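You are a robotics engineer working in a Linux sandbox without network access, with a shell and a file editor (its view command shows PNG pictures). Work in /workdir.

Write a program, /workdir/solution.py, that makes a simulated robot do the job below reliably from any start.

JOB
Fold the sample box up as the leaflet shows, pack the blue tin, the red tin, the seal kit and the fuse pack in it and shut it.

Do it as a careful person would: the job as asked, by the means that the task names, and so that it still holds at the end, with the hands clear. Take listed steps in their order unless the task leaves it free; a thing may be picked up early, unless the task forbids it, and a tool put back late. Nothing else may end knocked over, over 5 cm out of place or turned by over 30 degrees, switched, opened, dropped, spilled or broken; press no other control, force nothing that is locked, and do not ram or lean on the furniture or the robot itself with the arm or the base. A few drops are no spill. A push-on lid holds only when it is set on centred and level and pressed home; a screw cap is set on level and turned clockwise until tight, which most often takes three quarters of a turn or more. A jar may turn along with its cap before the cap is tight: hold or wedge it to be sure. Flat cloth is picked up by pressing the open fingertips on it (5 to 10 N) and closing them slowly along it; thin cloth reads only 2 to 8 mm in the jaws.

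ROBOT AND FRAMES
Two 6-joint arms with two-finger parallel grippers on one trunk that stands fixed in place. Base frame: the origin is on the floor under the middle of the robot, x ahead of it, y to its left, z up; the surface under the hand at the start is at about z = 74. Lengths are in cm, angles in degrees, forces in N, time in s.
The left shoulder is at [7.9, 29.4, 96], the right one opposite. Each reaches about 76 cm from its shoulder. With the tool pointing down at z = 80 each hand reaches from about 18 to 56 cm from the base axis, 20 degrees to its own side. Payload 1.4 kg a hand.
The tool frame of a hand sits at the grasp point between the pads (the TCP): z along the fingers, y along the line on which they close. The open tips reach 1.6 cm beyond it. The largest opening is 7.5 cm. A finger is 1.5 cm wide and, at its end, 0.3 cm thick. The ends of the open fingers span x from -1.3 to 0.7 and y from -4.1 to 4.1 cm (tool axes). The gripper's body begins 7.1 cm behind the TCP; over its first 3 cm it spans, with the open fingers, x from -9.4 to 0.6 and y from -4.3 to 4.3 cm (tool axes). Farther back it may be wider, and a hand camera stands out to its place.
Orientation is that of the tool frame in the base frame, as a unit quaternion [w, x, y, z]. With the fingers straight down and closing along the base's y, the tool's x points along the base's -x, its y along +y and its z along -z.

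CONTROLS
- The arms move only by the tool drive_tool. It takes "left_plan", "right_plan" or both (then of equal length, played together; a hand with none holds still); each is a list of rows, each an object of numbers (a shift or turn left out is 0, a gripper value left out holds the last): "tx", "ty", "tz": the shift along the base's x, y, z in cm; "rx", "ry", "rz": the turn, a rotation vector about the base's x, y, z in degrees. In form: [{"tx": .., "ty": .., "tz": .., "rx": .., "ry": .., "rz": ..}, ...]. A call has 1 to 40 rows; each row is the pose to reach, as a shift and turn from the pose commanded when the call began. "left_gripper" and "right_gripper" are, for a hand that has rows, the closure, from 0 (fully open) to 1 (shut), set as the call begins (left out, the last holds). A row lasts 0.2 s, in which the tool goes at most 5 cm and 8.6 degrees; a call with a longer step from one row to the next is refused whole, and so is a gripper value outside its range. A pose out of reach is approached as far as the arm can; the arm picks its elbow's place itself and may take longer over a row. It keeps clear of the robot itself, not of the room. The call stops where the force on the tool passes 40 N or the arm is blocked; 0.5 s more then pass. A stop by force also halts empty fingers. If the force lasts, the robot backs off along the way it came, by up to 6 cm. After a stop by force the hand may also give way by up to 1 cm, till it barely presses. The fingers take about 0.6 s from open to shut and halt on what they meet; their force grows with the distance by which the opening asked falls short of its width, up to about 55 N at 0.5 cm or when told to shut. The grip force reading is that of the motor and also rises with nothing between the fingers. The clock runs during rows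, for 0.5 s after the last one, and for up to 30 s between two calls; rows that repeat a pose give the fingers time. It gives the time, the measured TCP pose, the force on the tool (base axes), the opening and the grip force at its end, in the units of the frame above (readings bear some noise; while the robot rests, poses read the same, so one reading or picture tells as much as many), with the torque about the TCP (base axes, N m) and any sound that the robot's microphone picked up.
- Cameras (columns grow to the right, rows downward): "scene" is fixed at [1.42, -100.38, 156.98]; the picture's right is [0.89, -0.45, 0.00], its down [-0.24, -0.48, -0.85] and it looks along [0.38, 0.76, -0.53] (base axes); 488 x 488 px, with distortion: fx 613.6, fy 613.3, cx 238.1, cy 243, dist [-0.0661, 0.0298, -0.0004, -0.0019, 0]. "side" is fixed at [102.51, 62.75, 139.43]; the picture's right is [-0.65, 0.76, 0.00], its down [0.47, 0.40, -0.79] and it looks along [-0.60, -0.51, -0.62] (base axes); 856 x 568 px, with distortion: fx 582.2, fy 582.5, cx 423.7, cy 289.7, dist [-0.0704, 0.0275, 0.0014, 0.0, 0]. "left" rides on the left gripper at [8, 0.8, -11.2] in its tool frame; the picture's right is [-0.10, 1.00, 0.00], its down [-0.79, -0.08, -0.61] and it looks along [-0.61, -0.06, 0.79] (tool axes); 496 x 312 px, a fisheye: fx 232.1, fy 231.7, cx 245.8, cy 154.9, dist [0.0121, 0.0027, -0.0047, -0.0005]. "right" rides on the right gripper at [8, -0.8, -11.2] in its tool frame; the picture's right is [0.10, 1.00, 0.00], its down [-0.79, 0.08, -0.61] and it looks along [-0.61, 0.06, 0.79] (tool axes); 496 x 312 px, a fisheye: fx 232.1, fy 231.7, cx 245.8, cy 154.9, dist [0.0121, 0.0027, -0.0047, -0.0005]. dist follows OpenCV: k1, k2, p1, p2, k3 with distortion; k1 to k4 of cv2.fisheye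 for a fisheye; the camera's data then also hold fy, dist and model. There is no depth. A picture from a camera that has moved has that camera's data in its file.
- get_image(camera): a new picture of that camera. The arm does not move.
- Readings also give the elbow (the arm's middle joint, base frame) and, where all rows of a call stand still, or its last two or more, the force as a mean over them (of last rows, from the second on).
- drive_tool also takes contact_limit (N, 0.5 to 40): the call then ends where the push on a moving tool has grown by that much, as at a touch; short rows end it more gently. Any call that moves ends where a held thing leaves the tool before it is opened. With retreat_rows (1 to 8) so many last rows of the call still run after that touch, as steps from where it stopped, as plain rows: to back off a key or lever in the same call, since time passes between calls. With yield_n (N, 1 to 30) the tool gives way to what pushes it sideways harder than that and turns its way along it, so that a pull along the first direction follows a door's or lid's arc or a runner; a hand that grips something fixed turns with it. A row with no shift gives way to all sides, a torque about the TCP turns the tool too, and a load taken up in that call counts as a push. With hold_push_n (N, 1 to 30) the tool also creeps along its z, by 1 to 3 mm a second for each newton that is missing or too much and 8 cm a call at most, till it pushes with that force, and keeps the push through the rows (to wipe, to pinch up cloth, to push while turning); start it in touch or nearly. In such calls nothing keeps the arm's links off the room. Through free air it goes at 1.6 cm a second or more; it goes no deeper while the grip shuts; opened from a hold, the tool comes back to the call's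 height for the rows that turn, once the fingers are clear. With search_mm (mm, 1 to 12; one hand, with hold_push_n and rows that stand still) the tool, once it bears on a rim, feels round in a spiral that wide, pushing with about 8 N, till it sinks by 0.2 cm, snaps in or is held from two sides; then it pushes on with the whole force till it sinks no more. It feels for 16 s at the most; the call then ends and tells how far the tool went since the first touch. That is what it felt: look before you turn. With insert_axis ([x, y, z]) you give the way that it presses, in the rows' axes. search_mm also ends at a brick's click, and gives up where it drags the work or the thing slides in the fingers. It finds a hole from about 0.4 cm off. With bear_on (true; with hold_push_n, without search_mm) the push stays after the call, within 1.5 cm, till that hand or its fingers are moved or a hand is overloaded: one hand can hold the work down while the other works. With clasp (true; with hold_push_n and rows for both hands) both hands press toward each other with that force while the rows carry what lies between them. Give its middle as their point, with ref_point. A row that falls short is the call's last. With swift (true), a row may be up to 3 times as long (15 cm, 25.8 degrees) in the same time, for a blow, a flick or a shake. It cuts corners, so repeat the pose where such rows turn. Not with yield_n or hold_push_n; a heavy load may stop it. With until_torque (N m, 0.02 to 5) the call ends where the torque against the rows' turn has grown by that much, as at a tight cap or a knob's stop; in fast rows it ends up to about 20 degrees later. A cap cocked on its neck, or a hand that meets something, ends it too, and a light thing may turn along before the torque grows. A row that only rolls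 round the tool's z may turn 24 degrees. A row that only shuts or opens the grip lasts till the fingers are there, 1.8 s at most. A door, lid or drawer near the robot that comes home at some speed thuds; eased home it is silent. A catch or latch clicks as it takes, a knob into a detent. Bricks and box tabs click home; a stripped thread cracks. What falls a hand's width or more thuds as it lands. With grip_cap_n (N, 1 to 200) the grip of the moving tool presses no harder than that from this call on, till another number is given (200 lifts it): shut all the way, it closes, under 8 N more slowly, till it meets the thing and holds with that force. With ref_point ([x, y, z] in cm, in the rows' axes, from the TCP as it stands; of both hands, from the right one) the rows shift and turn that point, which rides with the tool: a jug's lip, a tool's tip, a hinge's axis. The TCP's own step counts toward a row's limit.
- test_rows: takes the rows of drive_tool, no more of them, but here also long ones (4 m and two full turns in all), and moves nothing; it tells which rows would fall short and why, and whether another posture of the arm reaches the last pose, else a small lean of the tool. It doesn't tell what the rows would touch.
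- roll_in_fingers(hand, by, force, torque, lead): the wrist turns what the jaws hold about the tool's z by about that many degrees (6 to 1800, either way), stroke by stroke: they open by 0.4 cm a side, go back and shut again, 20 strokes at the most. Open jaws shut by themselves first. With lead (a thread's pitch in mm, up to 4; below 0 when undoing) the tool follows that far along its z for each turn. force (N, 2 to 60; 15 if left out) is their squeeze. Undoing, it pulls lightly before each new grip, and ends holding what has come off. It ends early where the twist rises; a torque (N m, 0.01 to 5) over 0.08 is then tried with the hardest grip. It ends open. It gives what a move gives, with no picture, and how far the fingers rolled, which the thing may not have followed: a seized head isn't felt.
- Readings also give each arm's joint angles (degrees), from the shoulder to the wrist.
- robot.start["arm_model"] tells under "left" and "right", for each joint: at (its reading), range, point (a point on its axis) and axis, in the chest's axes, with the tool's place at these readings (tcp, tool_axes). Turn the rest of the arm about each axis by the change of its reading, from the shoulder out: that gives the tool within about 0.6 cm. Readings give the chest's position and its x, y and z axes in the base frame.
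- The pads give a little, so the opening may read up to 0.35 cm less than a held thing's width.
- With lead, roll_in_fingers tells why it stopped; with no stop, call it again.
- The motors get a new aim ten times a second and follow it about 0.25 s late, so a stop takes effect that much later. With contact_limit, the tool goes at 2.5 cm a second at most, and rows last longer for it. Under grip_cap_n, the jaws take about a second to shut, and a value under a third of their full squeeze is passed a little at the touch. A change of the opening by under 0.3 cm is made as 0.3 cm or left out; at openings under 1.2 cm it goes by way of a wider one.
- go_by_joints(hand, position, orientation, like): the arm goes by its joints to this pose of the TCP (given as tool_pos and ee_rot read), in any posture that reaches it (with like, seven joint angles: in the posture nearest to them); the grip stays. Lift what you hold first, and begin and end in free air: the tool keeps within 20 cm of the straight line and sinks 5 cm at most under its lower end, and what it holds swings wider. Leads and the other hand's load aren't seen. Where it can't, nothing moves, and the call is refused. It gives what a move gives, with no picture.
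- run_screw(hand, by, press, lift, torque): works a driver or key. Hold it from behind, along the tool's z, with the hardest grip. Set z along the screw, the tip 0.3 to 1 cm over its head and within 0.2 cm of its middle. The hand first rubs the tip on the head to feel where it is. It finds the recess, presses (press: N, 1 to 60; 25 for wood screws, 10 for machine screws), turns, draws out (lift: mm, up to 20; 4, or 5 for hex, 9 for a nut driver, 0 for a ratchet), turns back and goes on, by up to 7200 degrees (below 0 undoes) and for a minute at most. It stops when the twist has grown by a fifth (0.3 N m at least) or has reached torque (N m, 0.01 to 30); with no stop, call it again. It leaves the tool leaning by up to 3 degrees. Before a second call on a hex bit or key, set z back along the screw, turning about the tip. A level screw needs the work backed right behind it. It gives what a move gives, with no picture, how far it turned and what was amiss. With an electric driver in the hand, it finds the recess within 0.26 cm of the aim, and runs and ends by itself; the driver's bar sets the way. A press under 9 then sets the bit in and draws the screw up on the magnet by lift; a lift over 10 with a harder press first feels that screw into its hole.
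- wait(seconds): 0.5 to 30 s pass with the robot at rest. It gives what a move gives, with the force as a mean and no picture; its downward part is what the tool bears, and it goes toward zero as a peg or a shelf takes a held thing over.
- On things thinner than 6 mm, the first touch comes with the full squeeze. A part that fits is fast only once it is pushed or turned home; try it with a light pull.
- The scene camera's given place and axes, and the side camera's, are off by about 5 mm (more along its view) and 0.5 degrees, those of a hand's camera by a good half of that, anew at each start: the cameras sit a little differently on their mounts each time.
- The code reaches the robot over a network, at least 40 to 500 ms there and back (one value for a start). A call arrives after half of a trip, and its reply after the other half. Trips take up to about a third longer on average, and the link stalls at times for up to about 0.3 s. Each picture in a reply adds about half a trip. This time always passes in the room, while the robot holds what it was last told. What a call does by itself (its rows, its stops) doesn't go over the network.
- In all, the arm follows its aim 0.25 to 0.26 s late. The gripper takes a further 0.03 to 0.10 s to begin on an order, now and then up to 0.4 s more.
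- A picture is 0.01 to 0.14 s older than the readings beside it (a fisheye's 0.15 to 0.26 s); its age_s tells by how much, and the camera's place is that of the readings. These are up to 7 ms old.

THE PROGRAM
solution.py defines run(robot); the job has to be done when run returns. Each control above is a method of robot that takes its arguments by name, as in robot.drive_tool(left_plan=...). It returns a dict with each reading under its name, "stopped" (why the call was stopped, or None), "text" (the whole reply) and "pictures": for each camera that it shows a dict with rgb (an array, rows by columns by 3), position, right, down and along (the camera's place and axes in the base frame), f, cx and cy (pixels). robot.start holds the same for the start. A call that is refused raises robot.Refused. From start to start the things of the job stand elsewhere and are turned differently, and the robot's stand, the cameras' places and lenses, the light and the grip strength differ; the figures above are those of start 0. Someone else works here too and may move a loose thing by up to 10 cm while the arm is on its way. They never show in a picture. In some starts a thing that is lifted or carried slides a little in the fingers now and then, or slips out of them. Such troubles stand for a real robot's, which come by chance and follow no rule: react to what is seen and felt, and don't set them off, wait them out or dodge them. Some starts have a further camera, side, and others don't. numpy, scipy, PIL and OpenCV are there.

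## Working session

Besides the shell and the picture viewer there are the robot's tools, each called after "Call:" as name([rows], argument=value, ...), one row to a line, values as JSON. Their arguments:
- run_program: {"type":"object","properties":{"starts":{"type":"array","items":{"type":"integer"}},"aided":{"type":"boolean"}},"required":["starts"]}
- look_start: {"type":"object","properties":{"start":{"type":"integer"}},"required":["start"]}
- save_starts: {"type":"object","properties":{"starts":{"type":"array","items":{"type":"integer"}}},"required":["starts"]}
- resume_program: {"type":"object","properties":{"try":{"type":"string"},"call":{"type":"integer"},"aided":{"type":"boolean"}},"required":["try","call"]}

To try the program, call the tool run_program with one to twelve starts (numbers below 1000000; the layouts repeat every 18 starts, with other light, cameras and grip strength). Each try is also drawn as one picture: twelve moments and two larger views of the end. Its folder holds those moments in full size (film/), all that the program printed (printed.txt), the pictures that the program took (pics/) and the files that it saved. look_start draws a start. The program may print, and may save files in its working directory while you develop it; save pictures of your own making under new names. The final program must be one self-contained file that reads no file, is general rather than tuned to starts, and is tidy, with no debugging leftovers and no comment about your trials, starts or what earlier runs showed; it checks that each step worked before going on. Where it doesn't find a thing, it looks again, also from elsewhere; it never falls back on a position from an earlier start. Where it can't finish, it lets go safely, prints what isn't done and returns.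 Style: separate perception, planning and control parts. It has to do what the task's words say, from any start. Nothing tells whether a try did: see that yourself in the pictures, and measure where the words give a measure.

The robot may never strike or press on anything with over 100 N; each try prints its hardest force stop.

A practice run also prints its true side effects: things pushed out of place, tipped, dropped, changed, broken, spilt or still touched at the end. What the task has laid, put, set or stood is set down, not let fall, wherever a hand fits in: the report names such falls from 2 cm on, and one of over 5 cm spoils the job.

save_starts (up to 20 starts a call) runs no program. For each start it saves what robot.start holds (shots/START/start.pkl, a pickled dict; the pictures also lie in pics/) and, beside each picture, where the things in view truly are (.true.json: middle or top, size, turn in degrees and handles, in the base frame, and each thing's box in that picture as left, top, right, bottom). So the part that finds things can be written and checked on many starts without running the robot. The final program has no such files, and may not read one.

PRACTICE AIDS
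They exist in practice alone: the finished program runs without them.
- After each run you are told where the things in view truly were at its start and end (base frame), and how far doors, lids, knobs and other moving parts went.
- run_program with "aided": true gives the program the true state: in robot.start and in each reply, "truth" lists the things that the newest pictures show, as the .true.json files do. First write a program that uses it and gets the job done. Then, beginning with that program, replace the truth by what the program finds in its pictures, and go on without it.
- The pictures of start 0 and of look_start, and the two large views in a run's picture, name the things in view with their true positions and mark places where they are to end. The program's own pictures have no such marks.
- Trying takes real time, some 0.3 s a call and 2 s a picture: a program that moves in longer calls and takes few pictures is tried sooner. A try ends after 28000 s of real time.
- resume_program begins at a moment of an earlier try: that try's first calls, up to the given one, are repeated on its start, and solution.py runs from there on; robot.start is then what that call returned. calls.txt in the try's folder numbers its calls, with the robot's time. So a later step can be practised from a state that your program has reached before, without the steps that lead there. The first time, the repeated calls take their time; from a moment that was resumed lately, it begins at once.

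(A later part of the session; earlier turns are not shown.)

```bash
cd /workdir; cat src/1_model.py; cat dev/harness.py; cat dev/s.sh dev/f.sh
```

```text
"""Fold the sample box as its leaflet shows, pack the four things in it and shut it.

Parts: geometry and models, perception, planning, control, and the steps of the job.
Lengths are in cm, angles in degrees, forces in N and torques in N m.
"""
import copy
import re
from collections import namedtuple

import cv2
import numpy as np
from scipy.optimize import least_squares
from scipy.spatial import cKDTree
from scipy.spatial.transform import Rotation


class Trouble(Exception):
    """A step cannot be finished."""


# =============================================================================
# Geometry
# =============================================================================

TABLE = 74.0
X, Y, Z = np.eye(3)
NONE = np.zeros(3)


def vec(*parts):
    return np.array(parts, float)


def norm(a):
    return np.linalg.norm(a, axis=-1)


def unit(a):
    return np.asarray(a, float) / (norm(a)[..., None] + 1e-12)


def sin(degrees):
    return np.sin(np.radians(degrees))


def cos(degrees):
    return np.cos(np.radians(degrees))


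def atan(y, x):
    return np.degrees(np.arctan2(y, x))


def wrap(degrees):
    return (degrees + 180) % 360 - 180


def turn(vector):
    """Rotation matrix of a rotation vector."""
    return cv2.Rodrigues(np.radians(np.asarray(vector, float)))[0]


def turn_of(matrix):
    """Rotation vector of a rotation matrix."""
    return np.degrees(Rotation.from_matrix(matrix).as_rotvec())


def lean(degrees, toward):
    """The direction that points down, leaning toward a level direction."""
    return unit(toward) * sin(degrees) - Z * cos(degrees)


def along_outline(outline, step):
    """Points along a closed outline, at most step apart, with the outline's direction at each."""
    points, directions = [], []
    for a, b in zip(outline, np.roll(outline, -1, 0)):
        count = int(np.ceil(norm(b - a) / step))
        points += [a + (b - a) * i / count for i in range(count)]
        directions += [unit(b - a)] * count
    return np.array(points), np.array(directions)


# =============================================================================
# Models of the box and of the things that go in it
# =============================================================================
# Box axes: the origin lies on the table under the middle of the base, U points away from
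# the robot and V toward the lid. The blank is symmetric, so one whose lid lies to the right
# is the mirror image of one whose lid lies to the left.

U, V = X, Y
CARD = 0.3
HALF_WIDTH, HALF_DEPTH, WALL = 9.65, 9.15, 4.92
EAR_CREASE, WING_CREASE, LID = 8.82, 9.2, 17.29
FRONT_RIDGE = -8.85
SIDES = {'far': 1, 'near': -1}
ENDS = {'front': -1, 'back': 1}

Panel = namedtuple('Panel', 'parent crease outward outline')


def _panels():
    def panel(parent, crease, outward, outline):
        return Panel(parent, vec(*crease, CARD / 2), outward, np.array([(u, v, CARD / 2) for u, v in outline]))

    def middle(parent, outward, v, half):
        return panel(parent, (0, v), outward, half + [(-u, w) for u, w in half[::-1]])

    panels = {
        'base': middle(None, V, 0, [(9.65, -9.15), (9.65, 9.15)]),
        'front': middle('base', -V, -9.15, [(9.65, -14.07), (9.65, -9.15)]),
        'top': middle('front', -V, -14.07, [(9.4, -14.74), (9.4, -14.07)]),
        'inner': middle('top', -V, -14.74, [(3.6, -19.55), (3.65, -19.85), (6.9, -19.85), (6.95, -19.55),
                                            (9.05, -19.55), (9.35, -14.74)]),
        'back': middle('base', V, 9.15, [(9.65, 9.15), (9.65, 14.07)]),
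        'lid': middle('back', V, 14.07, [(9.2, 14.07), (9.2, 31.36)]),
        'flap': middle('lid', V, 31.36, [(8.65, 31.36), (7.55, 35.35)])}
    for side, sign in SIDES.items():
        for name, parent, (u0, v0), outward, outline in (
                ('side', 'base', (9.65, 0), U * sign, [(9.65, -8.82), (14.58, -8.82), (14.58, 8.82), (9.65, 8.82)]),
                ('front ear', side + ' side', (0, -8.82), -V,
                 [(9.95, -14.9), (13.3, -14.9), (14.4, -12.9), (14.4, -8.82), (9.95, -8.82)]),
                ('back ear', side + ' side', (0, 8.82), V,
                 [(9.95, 8.82), (14.4, 8.82), (14.4, 12.5), (13.4, 14.45), (9.95, 14.45)]),
                ('wing', 'lid', (9.2, 0), U * sign,
                 [(9.2, 14.6), (10.4, 15.25), (11.8, 16.7), (13.3, 19.05), (13.3, 29.0), (9.2, 30.6)])):
            panels[f'{side} {name}'] = panel(parent, (u0 * sign, v0), outward, [(u * sign, v) for u, v in outline])
    return panels


PANELS = _panels()
CREASES = list(PANELS)[1:]


def _surface(outline):
    grid = np.mgrid[-14:15:2, -19:36:2].reshape(2, -1).T
    inside = [(u, v, CARD / 2) for u, v in grid.tolist() if cv2.pointPolygonTest(np.float32(outline[:, :2]), (u, v), False) > 0]
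    return np.vstack([along_outline(outline, 1.5)[0], np.reshape(inside, (-1, 3))])


class Box(dict):
    """Place of the box (x, y, yaw), its tilt about the foot of the front wall and the angle of each crease."""

    RIMS = [along_outline(panel.outline, 2.5)[0] for panel in PANELS.values()]
    SURFACES = [_surface(panel.outline) for panel in PANELS.values()]

    @classmethod
    def flat(cls, x, y, yaw):
        return cls(dict.fromkeys(CREASES, 0.0), x=x, y=y, yaw=wrap(yaw), tilt=0.0)

    def but(self, changes=(), **more):
        box = Box(self)
        box.update(changes, **more)
        return box

    @property
    def mirror(self):
        return 1 if abs(wrap(self['yaw'])) < 90 else -1

    def placed(self, x, y, yaw):
        """This box at a place that is given for a lid lying to the left."""
        yaw = yaw if self.mirror > 0 else 180 - yaw
        return self.but(x=x, y=y * self.mirror, yaw=self['yaw'] + wrap(yaw - self['yaw']))

    def frame(self):
        """Axes and origin of the box in the base frame."""
        level = turn(Z * self['yaw']) * [self.mirror, 1, 1]
        axes = level @ turn(U * self['tilt'])
        return axes, vec(self['x'], self['y'], TABLE) + (level - axes) @ (-V * (HALF_DEPTH + CARD / 2))

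    def world(self, point):
        axes, origin = self.frame()
        return origin + np.asarray(point) @ axes.T

    def local(self, point):
        axes, origin = self.frame()
        return (point - origin) @ axes

    def panel_frames(self):
        """For each panel, the turn and the shift that take it from the flat blank to where it is."""
        frames = {'base': self.frame()}
        for name in CREASES:
            panel = PANELS[name]
            axes, origin = frames[panel.parent]
            out, c, s = panel.outward, cos(self[name]), sin(self[name])
            fold = np.eye(3) + (c - 1) * (np.outer(out, out) + np.outer(Z, Z)) + s * (np.outer(Z, out) - np.outer(out, Z))
            frames[name] = axes @ fold, origin + axes @ (panel.crease - fold @ panel.crease)
        return list(frames.values())

    def outlines(self):
        return [rim @ axes.T + origin for rim, (axes, origin) in zip(self.RIMS, self.panel_frames())]

    def surface(self):
        return np.vstack([points @ axes.T + origin for points, (axes, origin) in zip(self.SURFACES, self.panel_frames())])

    def distance(self, other):
        """How far the base or the lid would have to move to lie as in the other box."""
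        return max(norm(self.world(V * v) - other.world(V * v)) for v in (-12, 22))


Kind = namedtuple('Kind', 'length width round')
THING_HEIGHT = 1.8
THINGS = {'blue tin': Kind(5.5, 5.5, True), 'red tin': Kind(5.5, 5.5, True),
          'seal kit': Kind(7.0, 4.6, False), 'fuse pack': Kind(6.2, 4.0, False)}


class Thing(dict):
    """Place of a tin or a pack: name, x, y, yaw of its length, and z of its foot."""

    def but(self, changes=(), **more):
        thing = Thing(self)
        thing.update(changes, **more)
        return thing

    @property
    def kind(self):
        return THINGS[self['name']]

    @property
    def foot(self):
        return vec(self['x'], self['y'], self['z'])

    @property
    def in_tray(self):
        return self['z'] > TABLE

    @property
    def radius(self):
        return (self.kind.length if self.kind.round else np.hypot(self.kind.length, self.kind.width)) / 2

    def corners(self):
        if self.kind.round:
            ring = [(cos(a), sin(a), 0) for a in range(0, 360, 20)]
        else:
            ring = [(1, 1, 0), (1, -1, 0), (-1, -1, 0), (-1, 1, 0)]
        ring = np.array(ring) * vec(self.kind.length / 2, self.kind.width / 2, 0) @ turn(Z * self['yaw']).T
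        return np.vstack([ring, ring + Z * THING_HEIGHT]) + self.foot


import re,sys,glob,pickle,time,traceback,os,types
import numpy as np
job=types.ModuleType('job'); sys.modules['job']=job
SRC=''.join(open(p).read() for p in sorted(glob.glob('/workdir/src/*.py')))
open('job_src.py','w').write(SRC)
exec(compile(SRC,'job_src.py','exec'),job.__dict__)
from job import *
np.set_printoptions(precision=1,suppress=True,linewidth=200)
LOG=open('log.txt','a')
def log(*a): print(re.sub(r'\[ ','[',re.sub(r'\.(?=[ \]])','',re.sub(' +',' ',' '.join(map(str,a))))),file=LOG,flush=True)
NAMES={'front':'front wall','top':'wall top','inner':'inner wall','back':'back wall','lid':'lid','flap':'lid flap'}
class Spy:
    def __init__(s,r,n=0): s.r=r; s.start=r.start; s.n=n; s.truth={}; s.t=0; s.take(r.start); s.n=n; s.pics=0
    def take(s,r):
        s.n+=1; s.t=r.get('t',s.t)
        for t in r.get('truth',[]): s.truth[t['name']]=dict(t,n=s.n)
        return r
    def __getattr__(s,k):
        if k=='Refused': return s.r.Refused
        def f(**a):
            t0=s.t
            try: r=s.take(getattr(s.r,k)(**a)); s.pics+=k=='get_image'
            except s.r.Refused as e: log('  REFUSED',s.n,k,str(e)[:200]); raise
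            if k=='go_by_joints': log('  anchor',s.n,a['hand'],'%.1fs'%(s.t-t0),vec(*r[a['hand']+'_tool_pos'])-a['position'],r['stopped'] or '')
            if k in('drive_tool','wait'):
                extra=[l for l in r['text'].split('\n') if not l.startswith(('t:','left_','right_','chest','left joints','right joints','stops so'))]
                if extra: log('  TEXT',s.n,r['t'],[l.replace('hand out of reach, approached as far as the arm can','SHORT')[:170] for l in extra])
            if k=='test_rows' and('short' in r['text'] or VERB>2): log('  TEST',r['text'][:200].replace('\n',' '))
            return r
        return f
    def crease(s,c,mirror=1):
        if c not in NAMES:
            side,rest=c.split(' ',1); n=('right ' if (side=='far')==(mirror>0) else 'left ')+rest.replace('wing','lid wing')
        else: n=NAMES[c]
        t=s.truth.get('sample box '+n); return None if t is None else t['now']
VERB=1; SPY=None; PLACE=None
def tbox(place):
    b=SPY.truth['sample box']; box=Box.flat(*b['centre'][:2],b['yaw'])
    for c in CREASES: box[c]=SPY.crease(c,box.mirror) or 0.
    if b['tilt']>1:
        box['tilt']=b['tilt']; d=np.array(b['centre'])-box.world(Z*.15); box['x']+=d[0]; box['y']+=d[1]
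    return box
def short(c): return ''.join(w[0] for w in c.split()) if ' ' in c else c
def state(place,only=None):
    if not SPY.truth: return ''
    b=tbox(place); return f"({b['x']:.1f},{b['y']:.1f},{b['yaw']:.0f}"+(f",t{b['tilt']}" if b['tilt'] else '')+') '+' '.join(f'{short(c)} {b[c]:.0f}' for c in only or CREASES if abs(b.get(c,0))>.5)
def st(tag,arm=None,only=None):
    x=''
    if arm and SPY.truth:
        b=tbox(PLACE); F=-np.array(PLACE.rig.reply[arm.hand+'_ft_force'])@b.frame()[0]
        P=arm.pose(); x=f'{arm.hand[0]} {b.local(P.tip)} d{(P.tip-arm.way.tip)@b.frame()[0]} r{norm(turn_of(P.axes@arm.way.axes.T)):.0f} F{np.int32(np.round(F))} g{arm.gap:.2f}'
    log('  ',tag,x,state(PLACE,only).split(') ',1)[-1] if only and arm else state(PLACE,only))
job.st=st; job.log=log
_look=Workplace.look
def look(self,*arms,**k):
    before=self.box; n0=SPY.n; t0=time.time(); views=[]; ov=self.view
    self.view=lambda *a,**kk:(views.append(ov(*a,**kk)),views[-1])[1]
    try: fit=_look(self,*arms,**k)
    finally: del self.view
    b=self.box; cr=k.get('creases') or ()
    if SPY.truth:
        t=tbox(self); e=(t.world(NONE)-b.world(NONE))@t.frame()[0]
        if cr or norm(e-getattr(self,'e0',0))>.35 or fit.support<.6 or VERB>1: log(f" look {SPY.n} v{len(views)} s{fit.support:.2f} e({e[0]:.1f},{e[1]:.1f},{wrap(t['yaw']-b['yaw']):.0f}) at({t['x']:.1f},{t['y']:.1f},{t['yaw']:.0f})",*[f'{short(c)} {b[c]:.0f}/{t[c]:.0f}' for c in cr])
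        self.e0=e
    else:
        t=None
        if cr or fit.support<.6: log(f" look {SPY.n} v{len(views)} s{fit.support:.2f} at({b['x']:.1f},{b['y']:.1f},{b['yaw']:.0f})",*[f'{short(c)} {b[c]:.0f}' for c in cr])
    os.makedirs('looks',exist_ok=True)
    pickle.dump(dict(before=dict(before),after=dict(b),truth=t and dict(t),k=k,n=(n0,SPY.n),cams=[(v.position,v.axes,v.slack,v.raw) for v in views]),open(f'looks/{SPY.n}.pkl','wb'))
    return fit
Workplace.look=look
_vi=View.__init__
def vi(s,p,slack): _vi(s,p,slack); s.raw={k:(cv2.imencode('.jpg',v[...,::-1],[1,95])[1] if k=='rgb' else v) for k,v in p.items()}
View.__init__=vi
Rig.__getstate__=lambda s:{k:v for k,v in s.__dict__.items() if k!='robot'}
def wrapf(name,after):
    f=getattr(job,name)
    def g(*a,**k):
        r=f(*a,**k); after(r,*a,**k); return r
    setattr(job,name,g)
wrapf('fit_arms',lambda r,*a:log(' calib',r[0][:,0],r[0][:,1].round(2).tolist(),'misfit %.2f'%r[2],[len(s) for s in a[1]]))
TRACE=()
ONLY={'sweep':['front','top','inner','far front ear','near front ear','far side'],'bite':['far side','near side','top','inner'],'roll_front':['front','top','inner','far front ear','near front ear','far side'],'crease_top':['front','top','inner','far front ear','far side'],'click_home':['front','top','inner'],'crease_over':['back','lid','flap','far wing','near wing']}
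def traced(name):
    f=getattr(Rig,name)
    def g(s,*a,**k):
        try: return f(s,*a,**k)
        finally:
            fr=[x for i,x in enumerate(traceback.extract_stack()) if not i or x.filename=='job_src.py' and x.name not in('move','grip','play','both','settle')][-1]
            if SPY and SPY.truth and (fr.name in TRACE or name=='wait' and fr.name in('bite','crease_over')):
                arm=list(a[0])[0] if name=='play' else s.last
                st(f'{SPY.n} L{fr.lineno}',arm,ONLY.get(fr.name) or ([c for c in CREASES if 'ear' in c.split() or 'side' in c] if 'ear' in fr.name else ['back','lid','flap']))
            if name=='play': s.last=list(a[0])[0]
    setattr(Rig,name,g)
traced('play'); traced('wait')
def thing_err(n,t):
    x=SPY.truth.get(n)
    return f'{n} {t.foot[:2]}'+(f" e{np.array(x['centre'][:2])-t.foot[:2]} {0 if t.kind.round else wrap(2*(x['yaw']-t['yaw']))/2:.0f}" if x else '')
wrapf('look_closely',lambda r,p,arm,n:log(' close',r,n in p.things and thing_err(n,p.things[n])))
wrapf('pick',lambda r,p,n,*a,**k:log(' pick',n,r and (r.arm.hand,round(r.heading),r.slant,r.arm.gap)))
wrapf('set_down',lambda r,p,a,foot,h:log(' set',*[thing_err(n,t) for n,t in p.things.items() if norm(t.foot-foot)<.1]))
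def fix(place,u=.3,v=.4):
    t=tbox(place); p=t.world(vec(-u,-v,0)); place.box=place.box.but(x=p[0],y=p[1])
def go(robot,src=None,first=0,last=99,verb=1,retry=False,trace=(),pre=None):
    """src: try folder holding the checkpoint made after step first-1"""
    global SPY,VERB,PLACE,TRACE; VERB=verb; TRACE=trace
    if src:
        place,n,truth=pickle.load(open(f'/workdir/runs/{src}/ck{first}.pkl','rb')); SPY=Spy(robot,n); SPY.truth={**truth,**SPY.truth}; place.rig.robot=SPY
        pickle.dump((place,n,truth),open(f'ck{first}.pkl','wb'))
    else: SPY=Spy(robot); place=Workplace(SPY)
    PLACE=place
    for a in place.arms:
        if not hasattr(a,'trim'): a.trim=NONE
        if not hasattr(a,'bracing'): a.bracing=bool(a is place.back and a.way.force.any())
    if pre: exec(pre,globals(),{'place':place})
    job.print=lambda *a:(log('PRINT',SPY.n,*a,state(place)),[st(x.hand,x,['x']) for x in place.arms if SPY.truth and x.way.position[2]<90],print(*a))
    for i,step in enumerate(job.STEPS):
        name,fn,args=step[:3]
        if not first<=i<=last: continue
        t0=time.time(); c0=time.process_time()
        try:
            if not retry: fn(place,*args)
            elif not job.attempt(place,step,retry): raise Trouble('gave up')
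        except Exception as e:
            log('FAIL',i,name,'n',SPY.n,repr(e),state(place)); log(''.join(traceback.format_tb(e.__traceback__)[-3:])[-700:] if not isinstance(e,Trouble) else [f'{f.name}:{f.lineno}' for f in traceback.extract_tb(e.__traceback__)[1:]])
            for c in list(place.fixed)+['left','right']: SPY.get_image(camera=c)
            print('FAIL',name); return place
        pickle.dump((place,SPY.n,SPY.truth),open(f'ck{i+1}.pkl','wb'))
        log(f'== ck{i+1} n{SPY.n} t{SPY.t:.0f} ({time.time()-t0:.0f}s cpu{time.process_time()-c0:.0f}) {name}',state(place))
        if name=='find the things': log('  ',[thing_err(n,t) for n,t in place.things.items()],'edge',place.edge)
    return place
printf "import sys; sys.path.insert(0,'/workdir/dev')\nfrom harness import go\ndef run(robot):\n    go(robot,$1)\n" > /workdir/solution.py
# f.sh RUN from to max
sed -n "/${2:-.}/,/${3:-zzzz}/p" /workdir/runs/$1/log.txt | sed -E 's/; the commanded[^)]*//; s/stopped in row [0-9]+ //; s/ v3 s0\.[6-9][0-9]//; s/ r[0-9] / /; s/ \([0-9]+s cpu[0-9]+\)//; s/the force on the tool passed its limit at/FORCE/; s/\(the readings[^)]*\)?//; s/a move was cut short//; s/ L[0-9]+ / /; s/the held thing left the tool/LEFT/; s/front (-?[0-9])/f\1/g; s/top (-?[0-9])/t\1/g; s/inner (-?[0-9])/i\1/g' | cut -c1-${5:-125} | head -${4:-40}
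```

```bash
cd /workdir; sed -n 330,420p src/5_steps.py
```

```text
                       helpers=[place.back], creases=creases)
        angle = place.box[name]
        folds += angle > 66
        if angle > 84 - min(folds, 6):
            return
        if bite(place, EDGES[name], angle, 146 + 5 * max(1, folds)):
            place.expect({name: max(angle, 70)})
            creases = {name: 35, **doubts(18, *ears)}
        else:
            place.expect({name: angle + 13})
            creases = doubts(22, name)
    raise Trouble(f'the {name} does not stay up')


def fold_ear(place, arm, side, end):
    name, inward, out = f'{side} {end} ear', -U * SIDES[side], V * ENDS[end]

    def way(box, angle, height=0, off=0, moment=0, least=-90):
        along, facing = (out * cos(a) + inward * sin(a) for a in (angle, max(angle, least)))
        tip = out * EAR_CREASE - inward * (HALF_WIDTH + off) + along * (5.2 if side == 'far' else 3.7) + Z * (3 + height)
        return aim(box, tip, -Z, facing * SIDES[side], twist=np.cross(out, inward) * moment)

    def first(box):
        """The least angle at which the wrist can line the fingers up with the ear."""
        return next((a for a in box[name] + np.arange(0, 60, 3) if arm.reaches(way(box, a), way(box, a, 5), margin=4)), 40)

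    def over(box, height):
        return way(box, box[name], height, 3 * cos(box[side + ' side']), least=first(box))

    place.approach(arm, lambda box: over(box, 5), 5, creases=doubts(10, name))
    box, angle = place.box, first(place.box)
    arm.move(over(box, 3), over(box, 0), step=1.5)
    arm.settle()
    arm.move(over(box, 0).toward(way(box, angle), 0.5), way(box, angle), gap=1.5, cap=30)
    arm.grip(0)
    if not 0.08 < arm.gap < 0.7:
        raise Trouble(f'the {name} is not between the fingers')
    arm.move(*[way(box, a, moment=0.08) for a in (20, 45, 75, 105, 135, 161, 161) if a > angle])
    arm.move(way(box, 125), way(box, 88))
    arm.grip(2.5)
    arm.move(way(box, 88, 5))
    place.expect({name: 80})
    place.look(arm, place.other(arm), creases=doubts(25, name))
    if place.box[name] < 70:
        raise Trouble(f'the {name} does not stay in')


def fold_ears(place, end):
    arm, holder = (place.front, place.back)[::-ENDS[end]]
    if place.box.distance(place.box.placed(*FOR_FRONT)) > 2.5:
        slide_blank(place, FOR_FRONT)
    place.travel(arm, brace_way(place.box, 20 * ENDS[end], -V * ENDS[end], 11))
    brace(place, holder, -16.5 * ENDS[end], V * ENDS[end], 15)
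    for side in SIDES:
        if place.box[f'{side} {end} ear'] < 70:
            fold_ear(place, arm, side, end)
    unbrace(holder)


def raise_front(place):
    """Lift the box by its near side to get a finger under the front flap, and push the front wall up."""
    arm, holder = place.front, place.back

    def holding(box, z, push=NONE):
        return aim(box, vec(-HALF_WIDTH - 2.5 * cos(box['near side']), 6, z), -Z, V, push=push)

    def under(v, z, push=(0, 0)):
        return astride(place.box, v, z, 45, -2.8, push, u=-0.5)

    if place.box.distance(place.box.placed(*FOR_FRONT)) > 2.5:
        slide_blank(place, FOR_FRONT)
    place.travel(arm, under(-23, 9), 5.6)
    place.approach(holder, lambda box: holding(box, 8), 4.5, helpers=[arm])
    holder.move(holding(place.box, 7), holding(place.box, 2), step=2)
    holder.grip(0, rows=3, cap=50)
    if not 0.08 < holder.gap < 0.7:
        raise Trouble('the near side is not between the fingers')
    holder.move(holding(place.box, 4.8))
    arm.move(under(-23, 4), under(-21.5, 0.5), under(-17.8, 0.5), step=2)
    holder.move(holding(place.box, 2, vec(0, -3, -12)), step=1.5)
    arm.move(under(*behind_front(15, 8.7)), under(*behind_front(30, 8.3)), step=1)
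    arm.move(*[under(*behind_front(angle, radius)) for angle, radius in ((50, 6.8), (70, 6), (91, 6))], step=1.5)
    place.rig.wait(3)
    arm.move(under(*behind_front(60, 6)), under(-15.5, 4), under(-21, 9.5))
    holder.move(holding(place.box, 2), gap=3)
    holder.move(holding(place.box, 8))
    place.expect({'front': 50})
    place.look(holder, arm, creases=doubts(14, 'front'))
    if place.box['front'] < 35:
        raise Trouble('the front wall does not stay up')
```

```bash
cd /workdir; cat src/4_control.py
```

```text
# =============================================================================
# Control
# =============================================================================

Row = namedtuple('Row', 'command way')


class Arm:
    """One arm: it goes by ways, and makes their pushes by leading the soft joints."""

    def __init__(self, rig, hand):
        self.rig, self.hand, self.side = rig, hand, 1 if hand == 'left' else -1
        self.chain, self.mount = Chain(rig.reply, hand), np.zeros(6)
        self.command = self.way = self.read()
        self.holding, self.bracing, self.trim = None, False, NONE

    @property
    def gap(self):
        return self.rig.reply[self.hand + '_finger_gap']

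    def read(self):
        w, x, y, z = self.rig.reply[self.hand + '_ee_rot']
        return Way(vec(*self.rig.reply[self.hand + '_tool_pos']), Rotation.from_quat((x, y, z, w)).as_matrix())

    def pose(self):
        return self.chain.actual(self.read(), self.way)

    def balls(self):
        return self.chain.balls(self.chain.solve(self.pose())[0], self.gap)

    def anchor(self, command):
        """Command a pose outright. Rows count from the commanded pose, which a stop leaves in doubt."""
        x, y, z, w = Rotation.from_matrix(command.axes).as_quat().tolist()
        try:
            self.rig.note(self.rig.robot.go_by_joints(hand=self.hand, position=command.position.tolist(), orientation=[w, x, y, z],
                                                      like=self.rig.reply[self.hand + '_joint angles']))
        except self.rig.robot.Refused:
            pass
        self.command = command

    def resync(self):
        self.anchor(self.read())
        self.way = self.chain.actual(self.command)

    def astray(self):
        read = self.read()
        return norm(read.position - self.command.position) > 1.1 or norm(turn_of(read.axes @ self.command.axes.T)) > 2

    def reaches(self, *ways, margin=2):
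        return all(self.chain.margin(way) > margin for way in ways)

    def rows(self, ways, step=4.0, spin=7.5):
        def command(way):
            _, angles, shortfall = self.chain.drive(way)
            return (Way(*way[:2]) if shortfall else self.chain.way(angles)).shifted(self.trim)

        def count(a, b, step, spin):
            return max(1, int(np.ceil(max(norm(b.position - a.position) / step, norm(turn_of(b.axes @ a.axes.T)) / spin))))

        rows = [Row(self.command, self.way)]
        for goal in ways:
            first = rows[-1]
            for share in np.linspace(0, 1, count(first.command, command(goal), step, spin) + 1)[1:]:
                way, last = first.way.toward(goal, share), rows[-1].command
                target = command(way)
                parts = count(last, target, 4.7, 8.3)
                rows += [Row(last.toward(target, (part + 1) / parts), way) for part in range(parts)]
        return rows[1:]

    def plan(self, rows):
        steps, spin = [], NONE
        for row in rows:
            short = turn_of(row.command.axes @ self.command.axes.T)
            spin = min(short, short - 360 * unit(short), key=lambda other: norm(other - spin))
            steps.append(np.r_[row.command.position - self.command.position, spin])
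        return {self.hand + '_plan': [dict(zip(('tx', 'ty', 'tz', 'rx', 'ry', 'rz'), step.tolist())) for step in steps]}

    def move(self, *ways, gap=None, cap=None, step=4.0, spin=7.5):
        self.rig.play({self: self.rows(ways, step, spin)}, gap, cap)

    def grip(self, gap, rows=1, cap=None):
        self.rig.play({self: [Row(self.command, self.way)] * rows}, gap, cap)

    def settle(self):
        """Make up for sag and friction in free air. The correction is kept until the hand travels on."""
        for _ in range(3):
            lag = self.way.tip - self.pose().tip
            if norm(lag) < 0.25:
                break
            self.trim = np.clip(self.trim + lag, -1.2, 1.2)
            self.move(self.way)

    def allows(self, rows):
        """Whether the robot would go through these rows without falling short."""
        every = len(rows) // 40 + 1
        return 'short by' not in self.rig.robot.test_rows(**self.plan(rows[::-every][::-1]))['text']


class Rig:
    """The robot, with its latest readings and what it has heard."""

    def __init__(self, robot):
        self.robot, self.reply, self.clicks = robot, robot.start, 0
        self.arms = [Arm(self, hand) for hand in ('right', 'left')]

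    def listen(self, reply):
        self.clicks += sum(line.count('click') for line in reply['text'].splitlines() if line.startswith('heard'))
        return reply

    def note(self, reply):
        self.reply = self.listen(reply)

    def wait(self, seconds):
        self.note(self.robot.wait(seconds=seconds))

    def picture(self, camera):
        return self.listen(self.robot.get_image(camera=camera))['pictures'][camera]

    def play(self, plans, gap=None, cap=None):
        """Go through the rows of one or both arms. Card that slides in the fingers doesn't end the move."""
        while any(plans.values()):
            length = min(20, max(map(len, plans.values())))
            played = {arm: (rows + length * [rows[-1] if rows else Row(arm.command, arm.way)])[:length]
                      for arm, rows in plans.items()}
            call = {} if cap is None else {'grip_cap_n': cap}
            for arm, rows in played.items():
                call.update(arm.plan(rows))
                if gap is not None:
                    call[arm.hand + '_gripper'] = float(np.clip(1 - gap / OPEN, 0, 1))
            self.note(self.robot.drive_tool(**call))
            stopped, text = self.reply['stopped'], self.reply['text']
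            for arm, rows in played.items():
                if stopped or f'{arm.hand} hand out of reach' in text:
                    arm.resync()
                else:
                    arm.command, arm.way = rows[-1]
            if 'left the tool' in (stopped or '') and not any(arm.holding for arm in plans):
                done = int(re.search(r'stopped in row (\d+)', text)[1])
                plans = {arm: arm.rows([row.way for row in rows[done:] or played[arm][-1:]]) for arm, rows in plans.items()}
            elif stopped or 'out of reach' in text:
                raise Trouble(f'a move was cut short ({stopped or "out of reach"})')
            else:
                plans = {arm: rows[length:] for arm, rows in plans.items()}


class Workplace:
    """What is known of the box, the things and the table, with the looking and travelling that rest on it."""

    def __init__(self, robot):
        self.rig = Rig(robot)
        self.arms = self.rig.arms
        self.fixed = {name: np.zeros(6) for name in ('scene', 'side') if name in robot.start['pictures']}
        self.box, self.things, self.packed = None, {}, []
        self.top, self.edge, self.furniture = None, None, np.full((1, 3), 999.0)

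    @property
    def front(self):
        """The arm on the side of the front wall."""
        return self.arms[bool(self.box) and self.box.mirror < 0]

    @property
    def back(self):
        return self.other(self.front)

    def other(self, arm):
        return self.arms[arm is self.arms[0]]

    def expect(self, changes):
        self.box = self.box.but(changes)

    def view(self, camera, slack=(0.4, 0.4)):
        """A new view from an arm or from a fixed camera."""
        if camera in self.fixed:
            return View(self.rig.picture(camera), slack).moved(self.fixed[camera])
        view = View(self.rig.picture(camera.hand), slack)
        return view.moved(camera_move(camera.read(), camera.pose(), camera.mount, view.position))

    def look(self, *arms, creases=None):
        """Find the box anew, and the angles of the creases that are in doubt. The first arm's view decides where it is."""
        slack = 0.08 if any(arm.bracing for arm in self.arms) else 1.5
        spread = {'x': slack, 'y': slack, 'yaw': 2 * slack, **(creases or {})}
        cameras, views = [*arms, *self.fixed], []
        for camera in cameras:
            views.append(self.view(camera, (0.4, 0.4) if views else (0.1, 0.25)))
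            if creases and len(views) < min(3, len(cameras)):
                continue
            fit = fit_box(self.box, views, spread)
            if fit.support > 0.6 and max(fit.doubt['x'], fit.doubt['y']) < 0.4:
                break
        else:
            guesses = [self.box.but(x=self.box['x'] + x, y=self.box['y'] + y) for x in (-6, 0, 6) for y in (-6, 0, 6)]
            guess = max((search_box(guess, views, {'x': 8, 'y': 8, 'yaw': 15}) for guess in guesses),
                        key=lambda guess: overlap(guess, views))
            fit = max(fit, fit_box(guess, views, {**spread, 'x': 1.5, 'y': 1.5, 'yaw': 3}), key=lambda fit: fit.support)
            if fit.support < 0.35:
                raise Trouble('the box is not seen as it should be')
        self.box = fit.box
        return fit

    def room(self, arm, without=None):
        held = arm.holding and arm.holding.name
        points = [self.furniture] + ([self.box.surface()] if self.box else [])
        points += [thing.corners() for name, thing in self.things.items() if name not in (without, held)]
        return Room(np.vstack(points), self.other(arm).balls())

    def travel(self, arm, goal, gap=None, cap=None):
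        """Take a hand through free air to a pose."""
        load, arm.trim = self.things[arm.holding.name].radius if arm.holding else 0, NONE
        found = routes(arm.chain, arm.pose(), goal, self.room(arm), max(arm.gap, gap or 0), load)
        for route, _ in zip(found, range(8)):
            rows = arm.rows(route + [goal])
            if len(rows) < 5 or arm.allows(rows):
                self.rig.play({arm: rows}, gap, cap)
                if arm.astray():
                    arm.anchor(arm.command)
                return
        raise Trouble(f'the {arm.hand} hand finds no free way')

    def approach(self, arm, way_for, gap=None, cap=None, helpers=(), **look):
        """Travel to a pose that goes with the box and look from there; follow the box if it has been moved."""
        for _ in range(4):
            before = self.box
            self.travel(arm, way_for(before), gap, cap)
            self.look(arm, *helpers, **look)
            if self.box.distance(before) < 2.5:
                return
        raise Trouble('the box does not keep its place')

    def park(self, arm):
        rest = Way(vec(31, 38 * arm.side, 95), DOWN)
        if norm(arm.way.position - rest.position) > 1 or arm.gap < 7:
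            self.travel(arm, rest, OPEN)
```

```bash
cd /workdir; cat src/3_planning.py
```

```text
# =============================================================================
# Planning
# =============================================================================

TIP = vec(0.6, 0, 1.6)
OPEN = 7.5
DOWN = np.diag([-1.0, 1, -1])
BEAM_FRONT, BEAM_TOP = 16.0, 100.0

# Balls (x, y, z, radius in tool axes) that make up a finger, from its pad, and the rest of a hand.
FINGER_BALLS = np.array([(0.2, 0.2, 1.2, 0.4), (-1, 0.2, 0.6, 0.4), (0, 0.4, -1, 0.7), (-3, 0.3, -1, 0.6),
                         (-5, 0.4, -2.7, 0.7), (-7, 0.4, -4.2, 0.7), (-9, 0.4, -5.6, 0.8), (0, 0.5, -3.5, 1),
                         (-3, 0.3, -4.5, 1.4)])
HAND_BALLS = np.array([(x, y, -8.3, 2.2) for x in (-1.5, -7.3) for y in (-5, 0, 5)] +
                      [(-4.4, 0, -12, 4.5), (-4.4, 0, -17, 4.5), (7.3, 0, -11.5, 2.5), (3, 0, -11, 2)])


class Way(namedtuple('Way', 'position axes force torque', defaults=(NONE, NONE))):
    """A pose of a hand, with the force and the torque that it is to exert there."""

    @property
    def tip(self):
        return self.position + self.axes @ TIP

    def shifted(self, by):
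        return self._replace(position=self.position + by)

    def backed(self, by):
        """This pose drawn back along the fingers, exerting nothing."""
        return Way(self.position - self.axes[:, 2] * by, self.axes)

    def toward(self, other, share):
        axes = turn(turn_of(other.axes @ self.axes.T) * share) @ self.axes
        tip, force, torque = (a + (b - a) * share for a, b in
                              ((self.tip, other.tip), (self.force, other.force), (self.torque, other.torque)))
        return Way(tip - axes @ TIP, axes, force, torque)


def tool_axes(along, camera):
    along = unit(along)
    across = unit(camera - along * (camera @ along))
    return np.stack([across, np.cross(along, across), along], 1)


def aim(box, tip, along, camera, finger=NONE, push=NONE, twist=NONE):
    """A way given in box axes. finger leads from between the fingertips to the one that is meant."""
    frame = box.frame()[0]
    axes, tip, force = tool_axes(frame @ along, frame @ camera), box.world(tip), frame @ push
    position = tip - axes @ TIP - frame @ finger
    return Way(position, axes, force, np.cross((tip - position) / 100, force) + box.mirror * frame @ twist)


def astride(box, v, z, slant=0, finger=0, push=(0, 0), u=-1.5):
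    """A hand that closes along V, its fingers leaning toward the lid by slant.

    (u, v, z) is the place of the fingertip that lies by finger toward the lid from the middle.
    """
    rock = turn(U * slant)
    return aim(box, vec(u, v, z), rock @ -Z, -U, rock @ V * finger, vec(0, *push))


def crease_moment(angle, length):
    return 0.0006 * length * (8 + 0.38 * angle)


# --- the arms ----------------------------------------------------------------

Posture = namedtuple('Posture', 'position axes joints spindles')


class Chain:
    """Kinematics of an arm with soft joints, which stand a little off their readings."""

    STIFFNESS = np.radians([80, 80, 80, 10, 10, 10])
    GIVE = vec(0, 0.08, 0, 0.85, 0.4, 0)
    WEIGHTS = 9.81 * vec(0, 1.47, 0.98, 0.47, 0.4, 0.7)

    def __init__(self, start, hand):
        model = start['arm_model'][hand]
        chest, origin = np.array(start['chest axes'], float).T, vec(*start['chest position'])
        used = norm(np.array(model['axis'], float)) > 0.5
        self.rest, self.limits = np.array(model['at'])[used], np.array(model['range'])[used]
        self.joints = np.array(model['point'])[used] @ chest.T + origin
        self.spindles = unit(np.array(model['axis'])[used] @ chest.T)
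        self.position, self.axes = chest @ model['tcp'] + origin, turn(turn_of(chest @ np.array(model['tool_axes']).T))
        self.offsets = np.zeros(6)
        joints = self.joints
        self.heading = atan(*(joints[1] - joints[0])[1::-1])
        ahead = vec(cos(self.heading), sin(self.heading), 0)
        wrist = joints[5] + self.spindles[5] * ((joints[4] - joints[5]) @ self.spindles[5])
        links = np.diff([joints[1], joints[2], joints[3], wrist], axis=0)
        self.wrist, self.lengths = self.axes.T @ (wrist - self.position), norm(links)
        self.slopes = (atan(links @ ahead, links[:, 2]) + [180, 0, 0]) % 360 - [180, 0, 0]
        self.shoulder = (joints[1] - joints[0]) @ ahead

    def posture(self, angles):
        axes, shift, joints, spindles = np.eye(3), NONE, [], []
        for joint, spindle, change in zip(self.joints, self.spindles, angles - self.rest):
            joints.append(axes @ joint + shift)
            spindles.append(axes @ spindle)
            axes = axes @ turn(spindle * change)
            shift = joints[-1] - axes @ joint
        return Posture(axes @ self.position + shift, axes @ self.axes, np.array(joints), np.array(spindles))

    def way(self, angles):
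        return Way(*self.posture(angles)[:2])

    def solve(self, way):
        """Joint angles for a pose, and by how much the arm is too short for it."""
        def between(a, b, about):
            return atan(np.linalg.det([a, b, about]), a @ b)

        wrist = way.position + way.axes @ self.wrist - self.joints[0]
        heading = atan(wrist[1], wrist[0])
        ahead = vec(cos(heading), sin(heading), 0)
        upper, fore, short = self.lengths
        last = atan(way.axes[:, 2] @ ahead, way.axes[2, 2]) % 360
        out = wrist @ ahead - self.shoulder - short * sin(last)
        up = wrist[2] + self.joints[0, 2] - self.joints[1, 2] - short * cos(last)
        span = np.hypot(out, up)
        bend = np.degrees(np.arccos(np.clip((span ** 2 - upper ** 2 - fore ** 2) / (2 * upper * fore), -1, 1)))
        first = atan(out, up) - atan(fore * sin(bend), upper + fore * cos(bend))
        pitches = np.diff(vec(first, first + bend, last) - self.slopes, prepend=0)
        swing, spindles = wrap(heading - self.heading) * self.spindles[0, 2], self.spindles
        left = (turn(spindles[0] * swing) @ turn(spindles[1] * pitches.sum())).T @ way.axes @ self.axes.T
        angles = self.rest + vec(swing, *pitches, between(spindles[5], left @ spindles[5], spindles[4]),
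                                 between(left.T @ spindles[4], spindles[4], spindles[5]))
        angles[5] = wrap(angles[5])
        return angles, max(0, span - upper - fore)

    def torques(self, angles, way):
        """The torques that the arm's weight puts on the joints, and those that the way's push takes."""
        position, axes, joints, spindles = self.posture(angles)
        middles = np.vstack([joints[0], (joints[1:4] + joints[2:5]) / 2, joints[5], position + axes @ (-4.4, 0, -9.5)])
        arms = np.triu(np.ones((6, 6)))[..., None] * (middles - joints[:, None]) * self.WEIGHTS[:, None] / 100
        weight = (np.cross(arms.sum(1), -Z) * spindles).sum(1)
        return weight, ((np.cross((position - joints) / 100, way.force) + way.torque) * spindles).sum(1)

    def actual(self, read, exerting=Way(NONE, DOWN)):
        """Where the hand truly is when it reads as this pose."""
        angles = self.solve(read)[0]
        weight, push = self.torques(angles, exerting)
        return self.way(angles + self.offsets + self.GIVE * (weight - push))

    def drive(self, way):
        """The motor angles at a way, those to command for its push, and the arm's shortfall."""
        angles, shortfall = self.solve(way)
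        weight, push = self.torques(angles, way)
        motors = angles - self.offsets - self.GIVE * (weight - push)
        return motors, motors + push / self.STIFFNESS, shortfall

    def leeway(self, angles):
        return min((angles - self.limits[:, 0]).min(), (self.limits[:, 1] - angles).min(), angles[2] - 12)

    def margin(self, way):
        """How many degrees the arm has to spare for a way; below zero it can't be reached."""
        motors, command, shortfall = self.drive(way)
        rest, lead = self.way(motors), self.way(command)
        strain = min(12.4 - norm(lead.position - rest.position), 22 - norm(turn_of(lead.axes @ rest.axes.T)))
        return min(self.leeway(motors), self.leeway(command), 3 * beam_clearance(hand_balls(lead, OPEN)),
                   10 * strain) - 100 * shortfall

    def balls(self, angles, gap, load=0):
        posture = self.posture(angles)
        elbow, wrist, knuckle = posture.joints[2:5]
        links = np.vstack([np.linspace(elbow, wrist, 5), knuckle])
        return np.vstack([hand_balls(posture, gap, load), np.c_[links, np.full(6, 5.0)]])


def hand_balls(way, gap, load=0):
    """The balls of a hand in the base frame; load is the radius of a thing that it holds."""
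    finger = FINGER_BALLS + (0, gap / 2, 0, 0)
    held = [(-0.5 + (load - 1) * cos(a), (load - 1) * sin(a), 1, 1.1) for a in range(0, 360, 45) if load]
    balls = np.vstack([finger, finger * (1, -1, 1, 1), HAND_BALLS, np.reshape(held, (-1, 4))])
    return np.c_[balls[:, :3] @ way.axes.T + way.position, balls[:, 3]]


def beam_clearance(balls):
    """How far the balls stay from the beam that carries the arms."""
    return np.maximum(balls[:, 0] - balls[:, 3] - BEAM_FRONT, balls[:, 2] - balls[:, 3] - BEAM_TOP).min()


class Room:
    """What an arm has to keep clear of: points, the balls of the other arm, the table and the beam."""

    def __init__(self, points, other):
        self.tree, self.other = cKDTree(points), other

    def around(self, balls):
        apart = norm(balls[:, None, :3] - self.other[:, :3]) - balls[:, 3:] - self.other[:, 3]
        return min((self.tree.query(balls[:, :3])[0] - balls[:, 3]).min(), apart.min() - 2, beam_clearance(balls) + 1)

    def clearance(self, balls):
        return min(self.around(balls), (balls[:, 2] - balls[:, 3]).min() - TABLE)


def routes(chain, start, goal, room, gap, load=0):
    """Lists of ways that lead from start to goal with room to spare, the shortest first."""
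    def clearance(angles):
        return min(room.clearance(chain.balls(angles, gap, load)), chain.leeway(angles) / 2)

    def clear(angles):
        position = chain.way(angles).position
        needed = min(2.5, *(spare + 0.25 * norm(position - end.position) for spare, end in zip(spares, (start, goal))))
        return clearance(angles) > needed - 0.4

    def leg(a, b):
        return np.linspace(stops[a], stops[b], int(abs((stops[a] - stops[b]) * pace).max() / 3) + 2)[1:]

    def passable(a, b):
        if (a, b) not in known:
            known[a, b] = all(clear(angles) for angles in leg(a, b)[::-1])
        return known[a, b]

    def ways(path):
        return [chain.way(angles) for a, b in zip(path, path[1:]) for angles in leg(a, b)][:-1] + [goal]

    pace, known = vec(1.3, 1.3, 1, 0.7, 0.7, 0.5), {}
    stops = [chain.solve(start)[0], chain.solve(goal)[0]]
    spares = [clearance(angles) for angles in stops]
    if passable(0, 1):
        yield ways([0, 1])
    chance = np.random.default_rng(0)
    vias = [way for end in (start, goal) for by in (4, 9) for way in (end.backed(by), end.shifted(Z * by))]
    for share in np.clip(chance.uniform(-0.4, 1.4, 160), 0, 1):
        way = chain.way(stops[0] + (stops[1] - stops[0]) * share)
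        vias.append(Way(way.position + chance.normal(Z * 4, (7, 9, 5)), turn(chance.normal(0, 10, 3)) @ way.axes))
    stops += [angles for angles, shortfall in map(chain.solve, vias) if not shortfall and clear(angles)][:70]
    length = norm((np.array(stops)[:, None] - stops) * pace) + 8
    between = range(2, len(stops))
    paths = [(0, a, 1) for a in between] + [(0, a, b, 1) for a in between for b in between if a != b]
    for path in sorted(paths, key=lambda path: sum(length[a, b] for a, b in zip(path, path[1:]))):
        if passable(0, path[1]) and passable(path[-2], 1) and passable(*path[1:3]):
            yield ways(path)


Sighting = namedtuple('Sighting', 'read camera fit mount')


def camera_move(read, actual, mount, camera):
    """Shift and turn from a hand camera's given pose to its true one."""
    position = actual.position + actual.axes @ (read.axes.T @ (camera - read.position) + mount[:3])
    return np.r_[position - camera, turn_of(actual.axes @ turn(mount[3:]) @ read.axes.T)]


def fit_arms(chains, sightings, blank):
    """Joint offsets and camera mounts that explain both hands' views of the blank, and where it truly lies."""
    def misses(state):
        spin, middle, out = turn(Z * state[2]), blank.world(NONE), [state[:3] / 0.5]
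        for chain, seen, own in zip(chains, sightings, state[3:].reshape(2, 12)):
            chain.offsets = own[:6]
            out += [own[:6] / (0.6, 1, 1, 2, 2, 1.5), (own[6:9] - np.median([s.mount for s in seen], 0)) / 0.07, own[9:] / 0.3]
            for s in seen:
                model, move = camera_move(s.read, chain.actual(s.read), own[6:], s.camera), s.fit.moves
                place = middle + spin @ (s.camera + move[:3] - middle) + vec(*state[:2], 0)
                miss = np.r_[s.camera + model[:3] - place, turn_of(turn(model[3:]) @ (spin @ turn(move[3:])).T)]
                doubt = 0.5 * np.linalg.inv(s.fit.information) + np.diag(np.repeat((0.07, 0.12), 3) ** 2)
                out.append(np.linalg.solve(np.linalg.cholesky(doubt), miss))
        return np.concatenate(out)

    chains = [copy.copy(chain) for chain in chains]
    state = least_squares(misses, np.zeros(27), loss='soft_l1', f_scale=2, max_nfev=25).x
    blank = blank.but({name: blank[name] + change for name, change in zip(('x', 'y', 'yaw'), state)})
    return state[3:].reshape(2, 2, 6), blank, np.sqrt(np.mean(misses(state) ** 2))


# --- the box -----------------------------------------------------------------

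# Places (x, y, yaw) of the box at which the hands can do each part of the folding.
FOR_NEAR_SIDE, FOR_FAR_SIDE, FOR_FRONT = (40.8, -4, 0), (34.5, -4, -5), (35.6, -4, -5)
FOR_LID, FOR_WINGS, FOR_PACKING = (38, -7, 5), (41.5, -8, 21), (38, -5, 3)

Edge = namedtuple('Edge', 'crease outward width camera pitches sideways')
EDGES = {'far side': Edge((HALF_WIDTH, -5), U, 4.93, -V, (10, -5), 3),
         'near side': Edge((-HALF_WIDTH, -5), -U, 4.93, -V, (15, 15), 3),
         'inner': Edge((-2.6, -14.4), -V, 5.15, -U, (9, 9), 4)}


class Bite:
    """Raising a panel off the table: one finger pins the card behind the crease, the other draws the panel up."""

    PRESS = 24

    def __init__(self, box, edge, angle):
        self.box, self.edge, self.pitch = box, edge, edge.pitches[int(angle > 7)]
        self.steep = angle > 24
        self.span = 7.1 if self.steep else 6.65
        self.depth = min(5.7, self.span - edge.width * cos(angle if self.steep else max(0, angle - 8)))

    def way(self, rock=-2, gap=OPEN, height=0, press=0, moment=0, out=0):
        edge, hinge = self.edge, np.cross(self.edge.outward, Z)
        rocked = turn(hinge * rock)
        return aim(self.box, vec(*edge.crease, CARD + height) - edge.outward * (self.depth - out),
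                   rocked @ lean(self.pitch, -edge.camera), rocked @ edge.camera, -rocked @ edge.outward * gap / 2,
                   -(Z + edge.outward * edge.sideways / self.PRESS) * press, hinge * moment)

    def rocked(self, rock, gap):
        return self.way(rock, gap, press=self.PRESS, moment=min(0.2, rock * 0.015))

    def gap(self, rock, angle):
        """The opening at which the tip of the drawing finger holds the panel at an angle."""
        return (self.depth * sin(angle) + CARD) / sin(angle - rock)


def slope(angle):
    """The directions along a panel that rises toward the lid by an angle, and out of its inner face."""
    return vec(0, cos(angle), sin(angle)), vec(0, -sin(angle), cos(angle))


def behind_front(angle, radius):
    """The place (v, z) and the push of a fingertip that holds the front flap up at an angle."""
    return (-HALF_DEPTH - radius * cos(angle) - 0.25 * sin(angle), CARD / 2 + radius * sin(angle) - 0.25 * cos(angle),
            vec(sin(angle), cos(angle) / 2) * 28 / radius)


def on_lid(back, lid, along, off=0):
    """A point of the lid's outer face, for these slopes of the back wall and of the lid."""
    hinge = vec(0, HALF_DEPTH, CARD / 2) + slope(back)[0] * WALL
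    return hinge + slope(lid)[0] * along - slope(lid)[1] * (CARD / 2 + off)


def slide_path(box, goal):
    """Places on the way of a slide, which keeps to the robot's side of the straight line."""
    lead = 2 if goal['x'] < box['x'] else 1
    return [box.but({name: box[name] + (goal[name] - box[name]) * min(1, share * (lead if name == 'x' else 1))
                     for name in ('x', 'y', 'yaw')}) for share in np.linspace(0, 1, 5)]


def swept_cells(box):
    """The cells of the table that the box and the fingers pass over during the folding."""
    def patch(box, near, far):
        return box.world([(-4, near, 0), (6, near, 0), (6, far, 0), (-4, far, 0)])

    tray = box.but(dict.fromkeys([name for name in CREASES if 'side' in name or 'ear' in name] + ['front', 'top', 'inner'], 90))
    boxes = slide_path(box, box.placed(*FOR_NEAR_SIDE)) + [box.placed(*FOR_FAR_SIDE), tray.placed(*FOR_LID)]
    outlines = [outline for b in boxes + [tray.placed(*FOR_WINGS).but(back=30)] for outline in b.outlines()]
    outlines += [patch(box.placed(*FOR_FRONT), -25, -19), patch(box.placed(*FOR_LID), 35, 42)]
    return cells_under(outlines)


# --- the things --------------------------------------------------------------

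Grip = namedtuple('Grip', 'name arm heading slant width gap')


def holding_way(foot, heading, slant=0):
    """The hand that holds a thing, its camera toward heading and its fingers leaning the other way by slant."""
    camera = vec(cos(heading), sin(heading), 0)
    axes = tool_axes(lean(slant, -camera), camera)
    return Way(foot + camera * (1.1 - slant / 30) + Z * 0.35 - axes @ TIP, axes)


def grips(thing, arms):
    """The ways of taking a thing, the safest first."""
    kind = thing.kind
    sides = [(0, kind.width), (180, kind.width)]
    if not kind.round and kind.length < OPEN - 1:
        sides += [(90, kind.length), (270, kind.length)]
    options = [(slant + 2 * abs(askew) * (not kind.round) + 10 * (width > kind.width),
                Grip(thing['name'], arm, thing['yaw'] + side + askew, slant, width,
                     width + 1.3 if thing.in_tray else OPEN))
               for arm in arms for slant in (0, 14, 28, 40) for side, width in sides
               for askew in (range(0, 180, 15) if kind.round else (0, -13, 13, -25, 25))]
    return sorted(options, key=lambda option: option[0])


def usable(arm, way, room, gap):
    """How much room and reach an arm has to spare for setting down or taking up at a way."""
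    reach = min(arm.chain.margin(way), arm.chain.margin(way.backed(6))) / 4
    if reach < 0.5:
        return min(reach, 0)
    balls = [arm.chain.balls(arm.chain.solve(w)[0], gap) for w in (way, way.backed(3), way.backed(6))]
    return min(reach, *(room.around(b) + 0.5 for b in balls))


def slots(box, thing, others, arm):
    """Free places for a thing in the box, as (foot, heading), those on the arm's own side first."""
    places = []
    for row in (arm.side * box.mirror, -arm.side * box.mirror):
        v = 7.7 - thing.kind.length / 2 if row > 0 else thing.kind.length / 2 - 6.4
        toward = box.frame()[0] @ V * row
        places += [(box.world(vec(u, v, CARD)), atan(toward[1], toward[0])) for u in (4.3, -4.3)]
    return [place for place in places if all(norm(other.foot - place[0]) > 5 for other in others)]


def lies_well(thing, box):
    """Whether a thing in the tray leaves room for the wings and the flap of the lid."""
    u, v, _ = box.local(thing.corners()).T
    return abs(u).max() < 8.5 and v.min() > -7.5 and v.max() < 9.5


def free_spots(thing, others, free, shoulder):
    """Places on free cells of the table that an arm reaches with ease, the nearest to the thing first."""
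    cells, spare = GRID[::4, ::4], distance_to(~free)[::4, ::4]
    reach = norm(cells[..., :2] - shoulder[:2])
    good = (spare > thing.radius + 3) & (reach > 25) & (reach < 47) & (cells[..., 0] > 27)
    for other in others:
        good &= norm(cells - other.foot) > thing.radius + other.radius + 4.5
    return sorted(cells[good], key=lambda cell: norm(cell - thing.foot))
```

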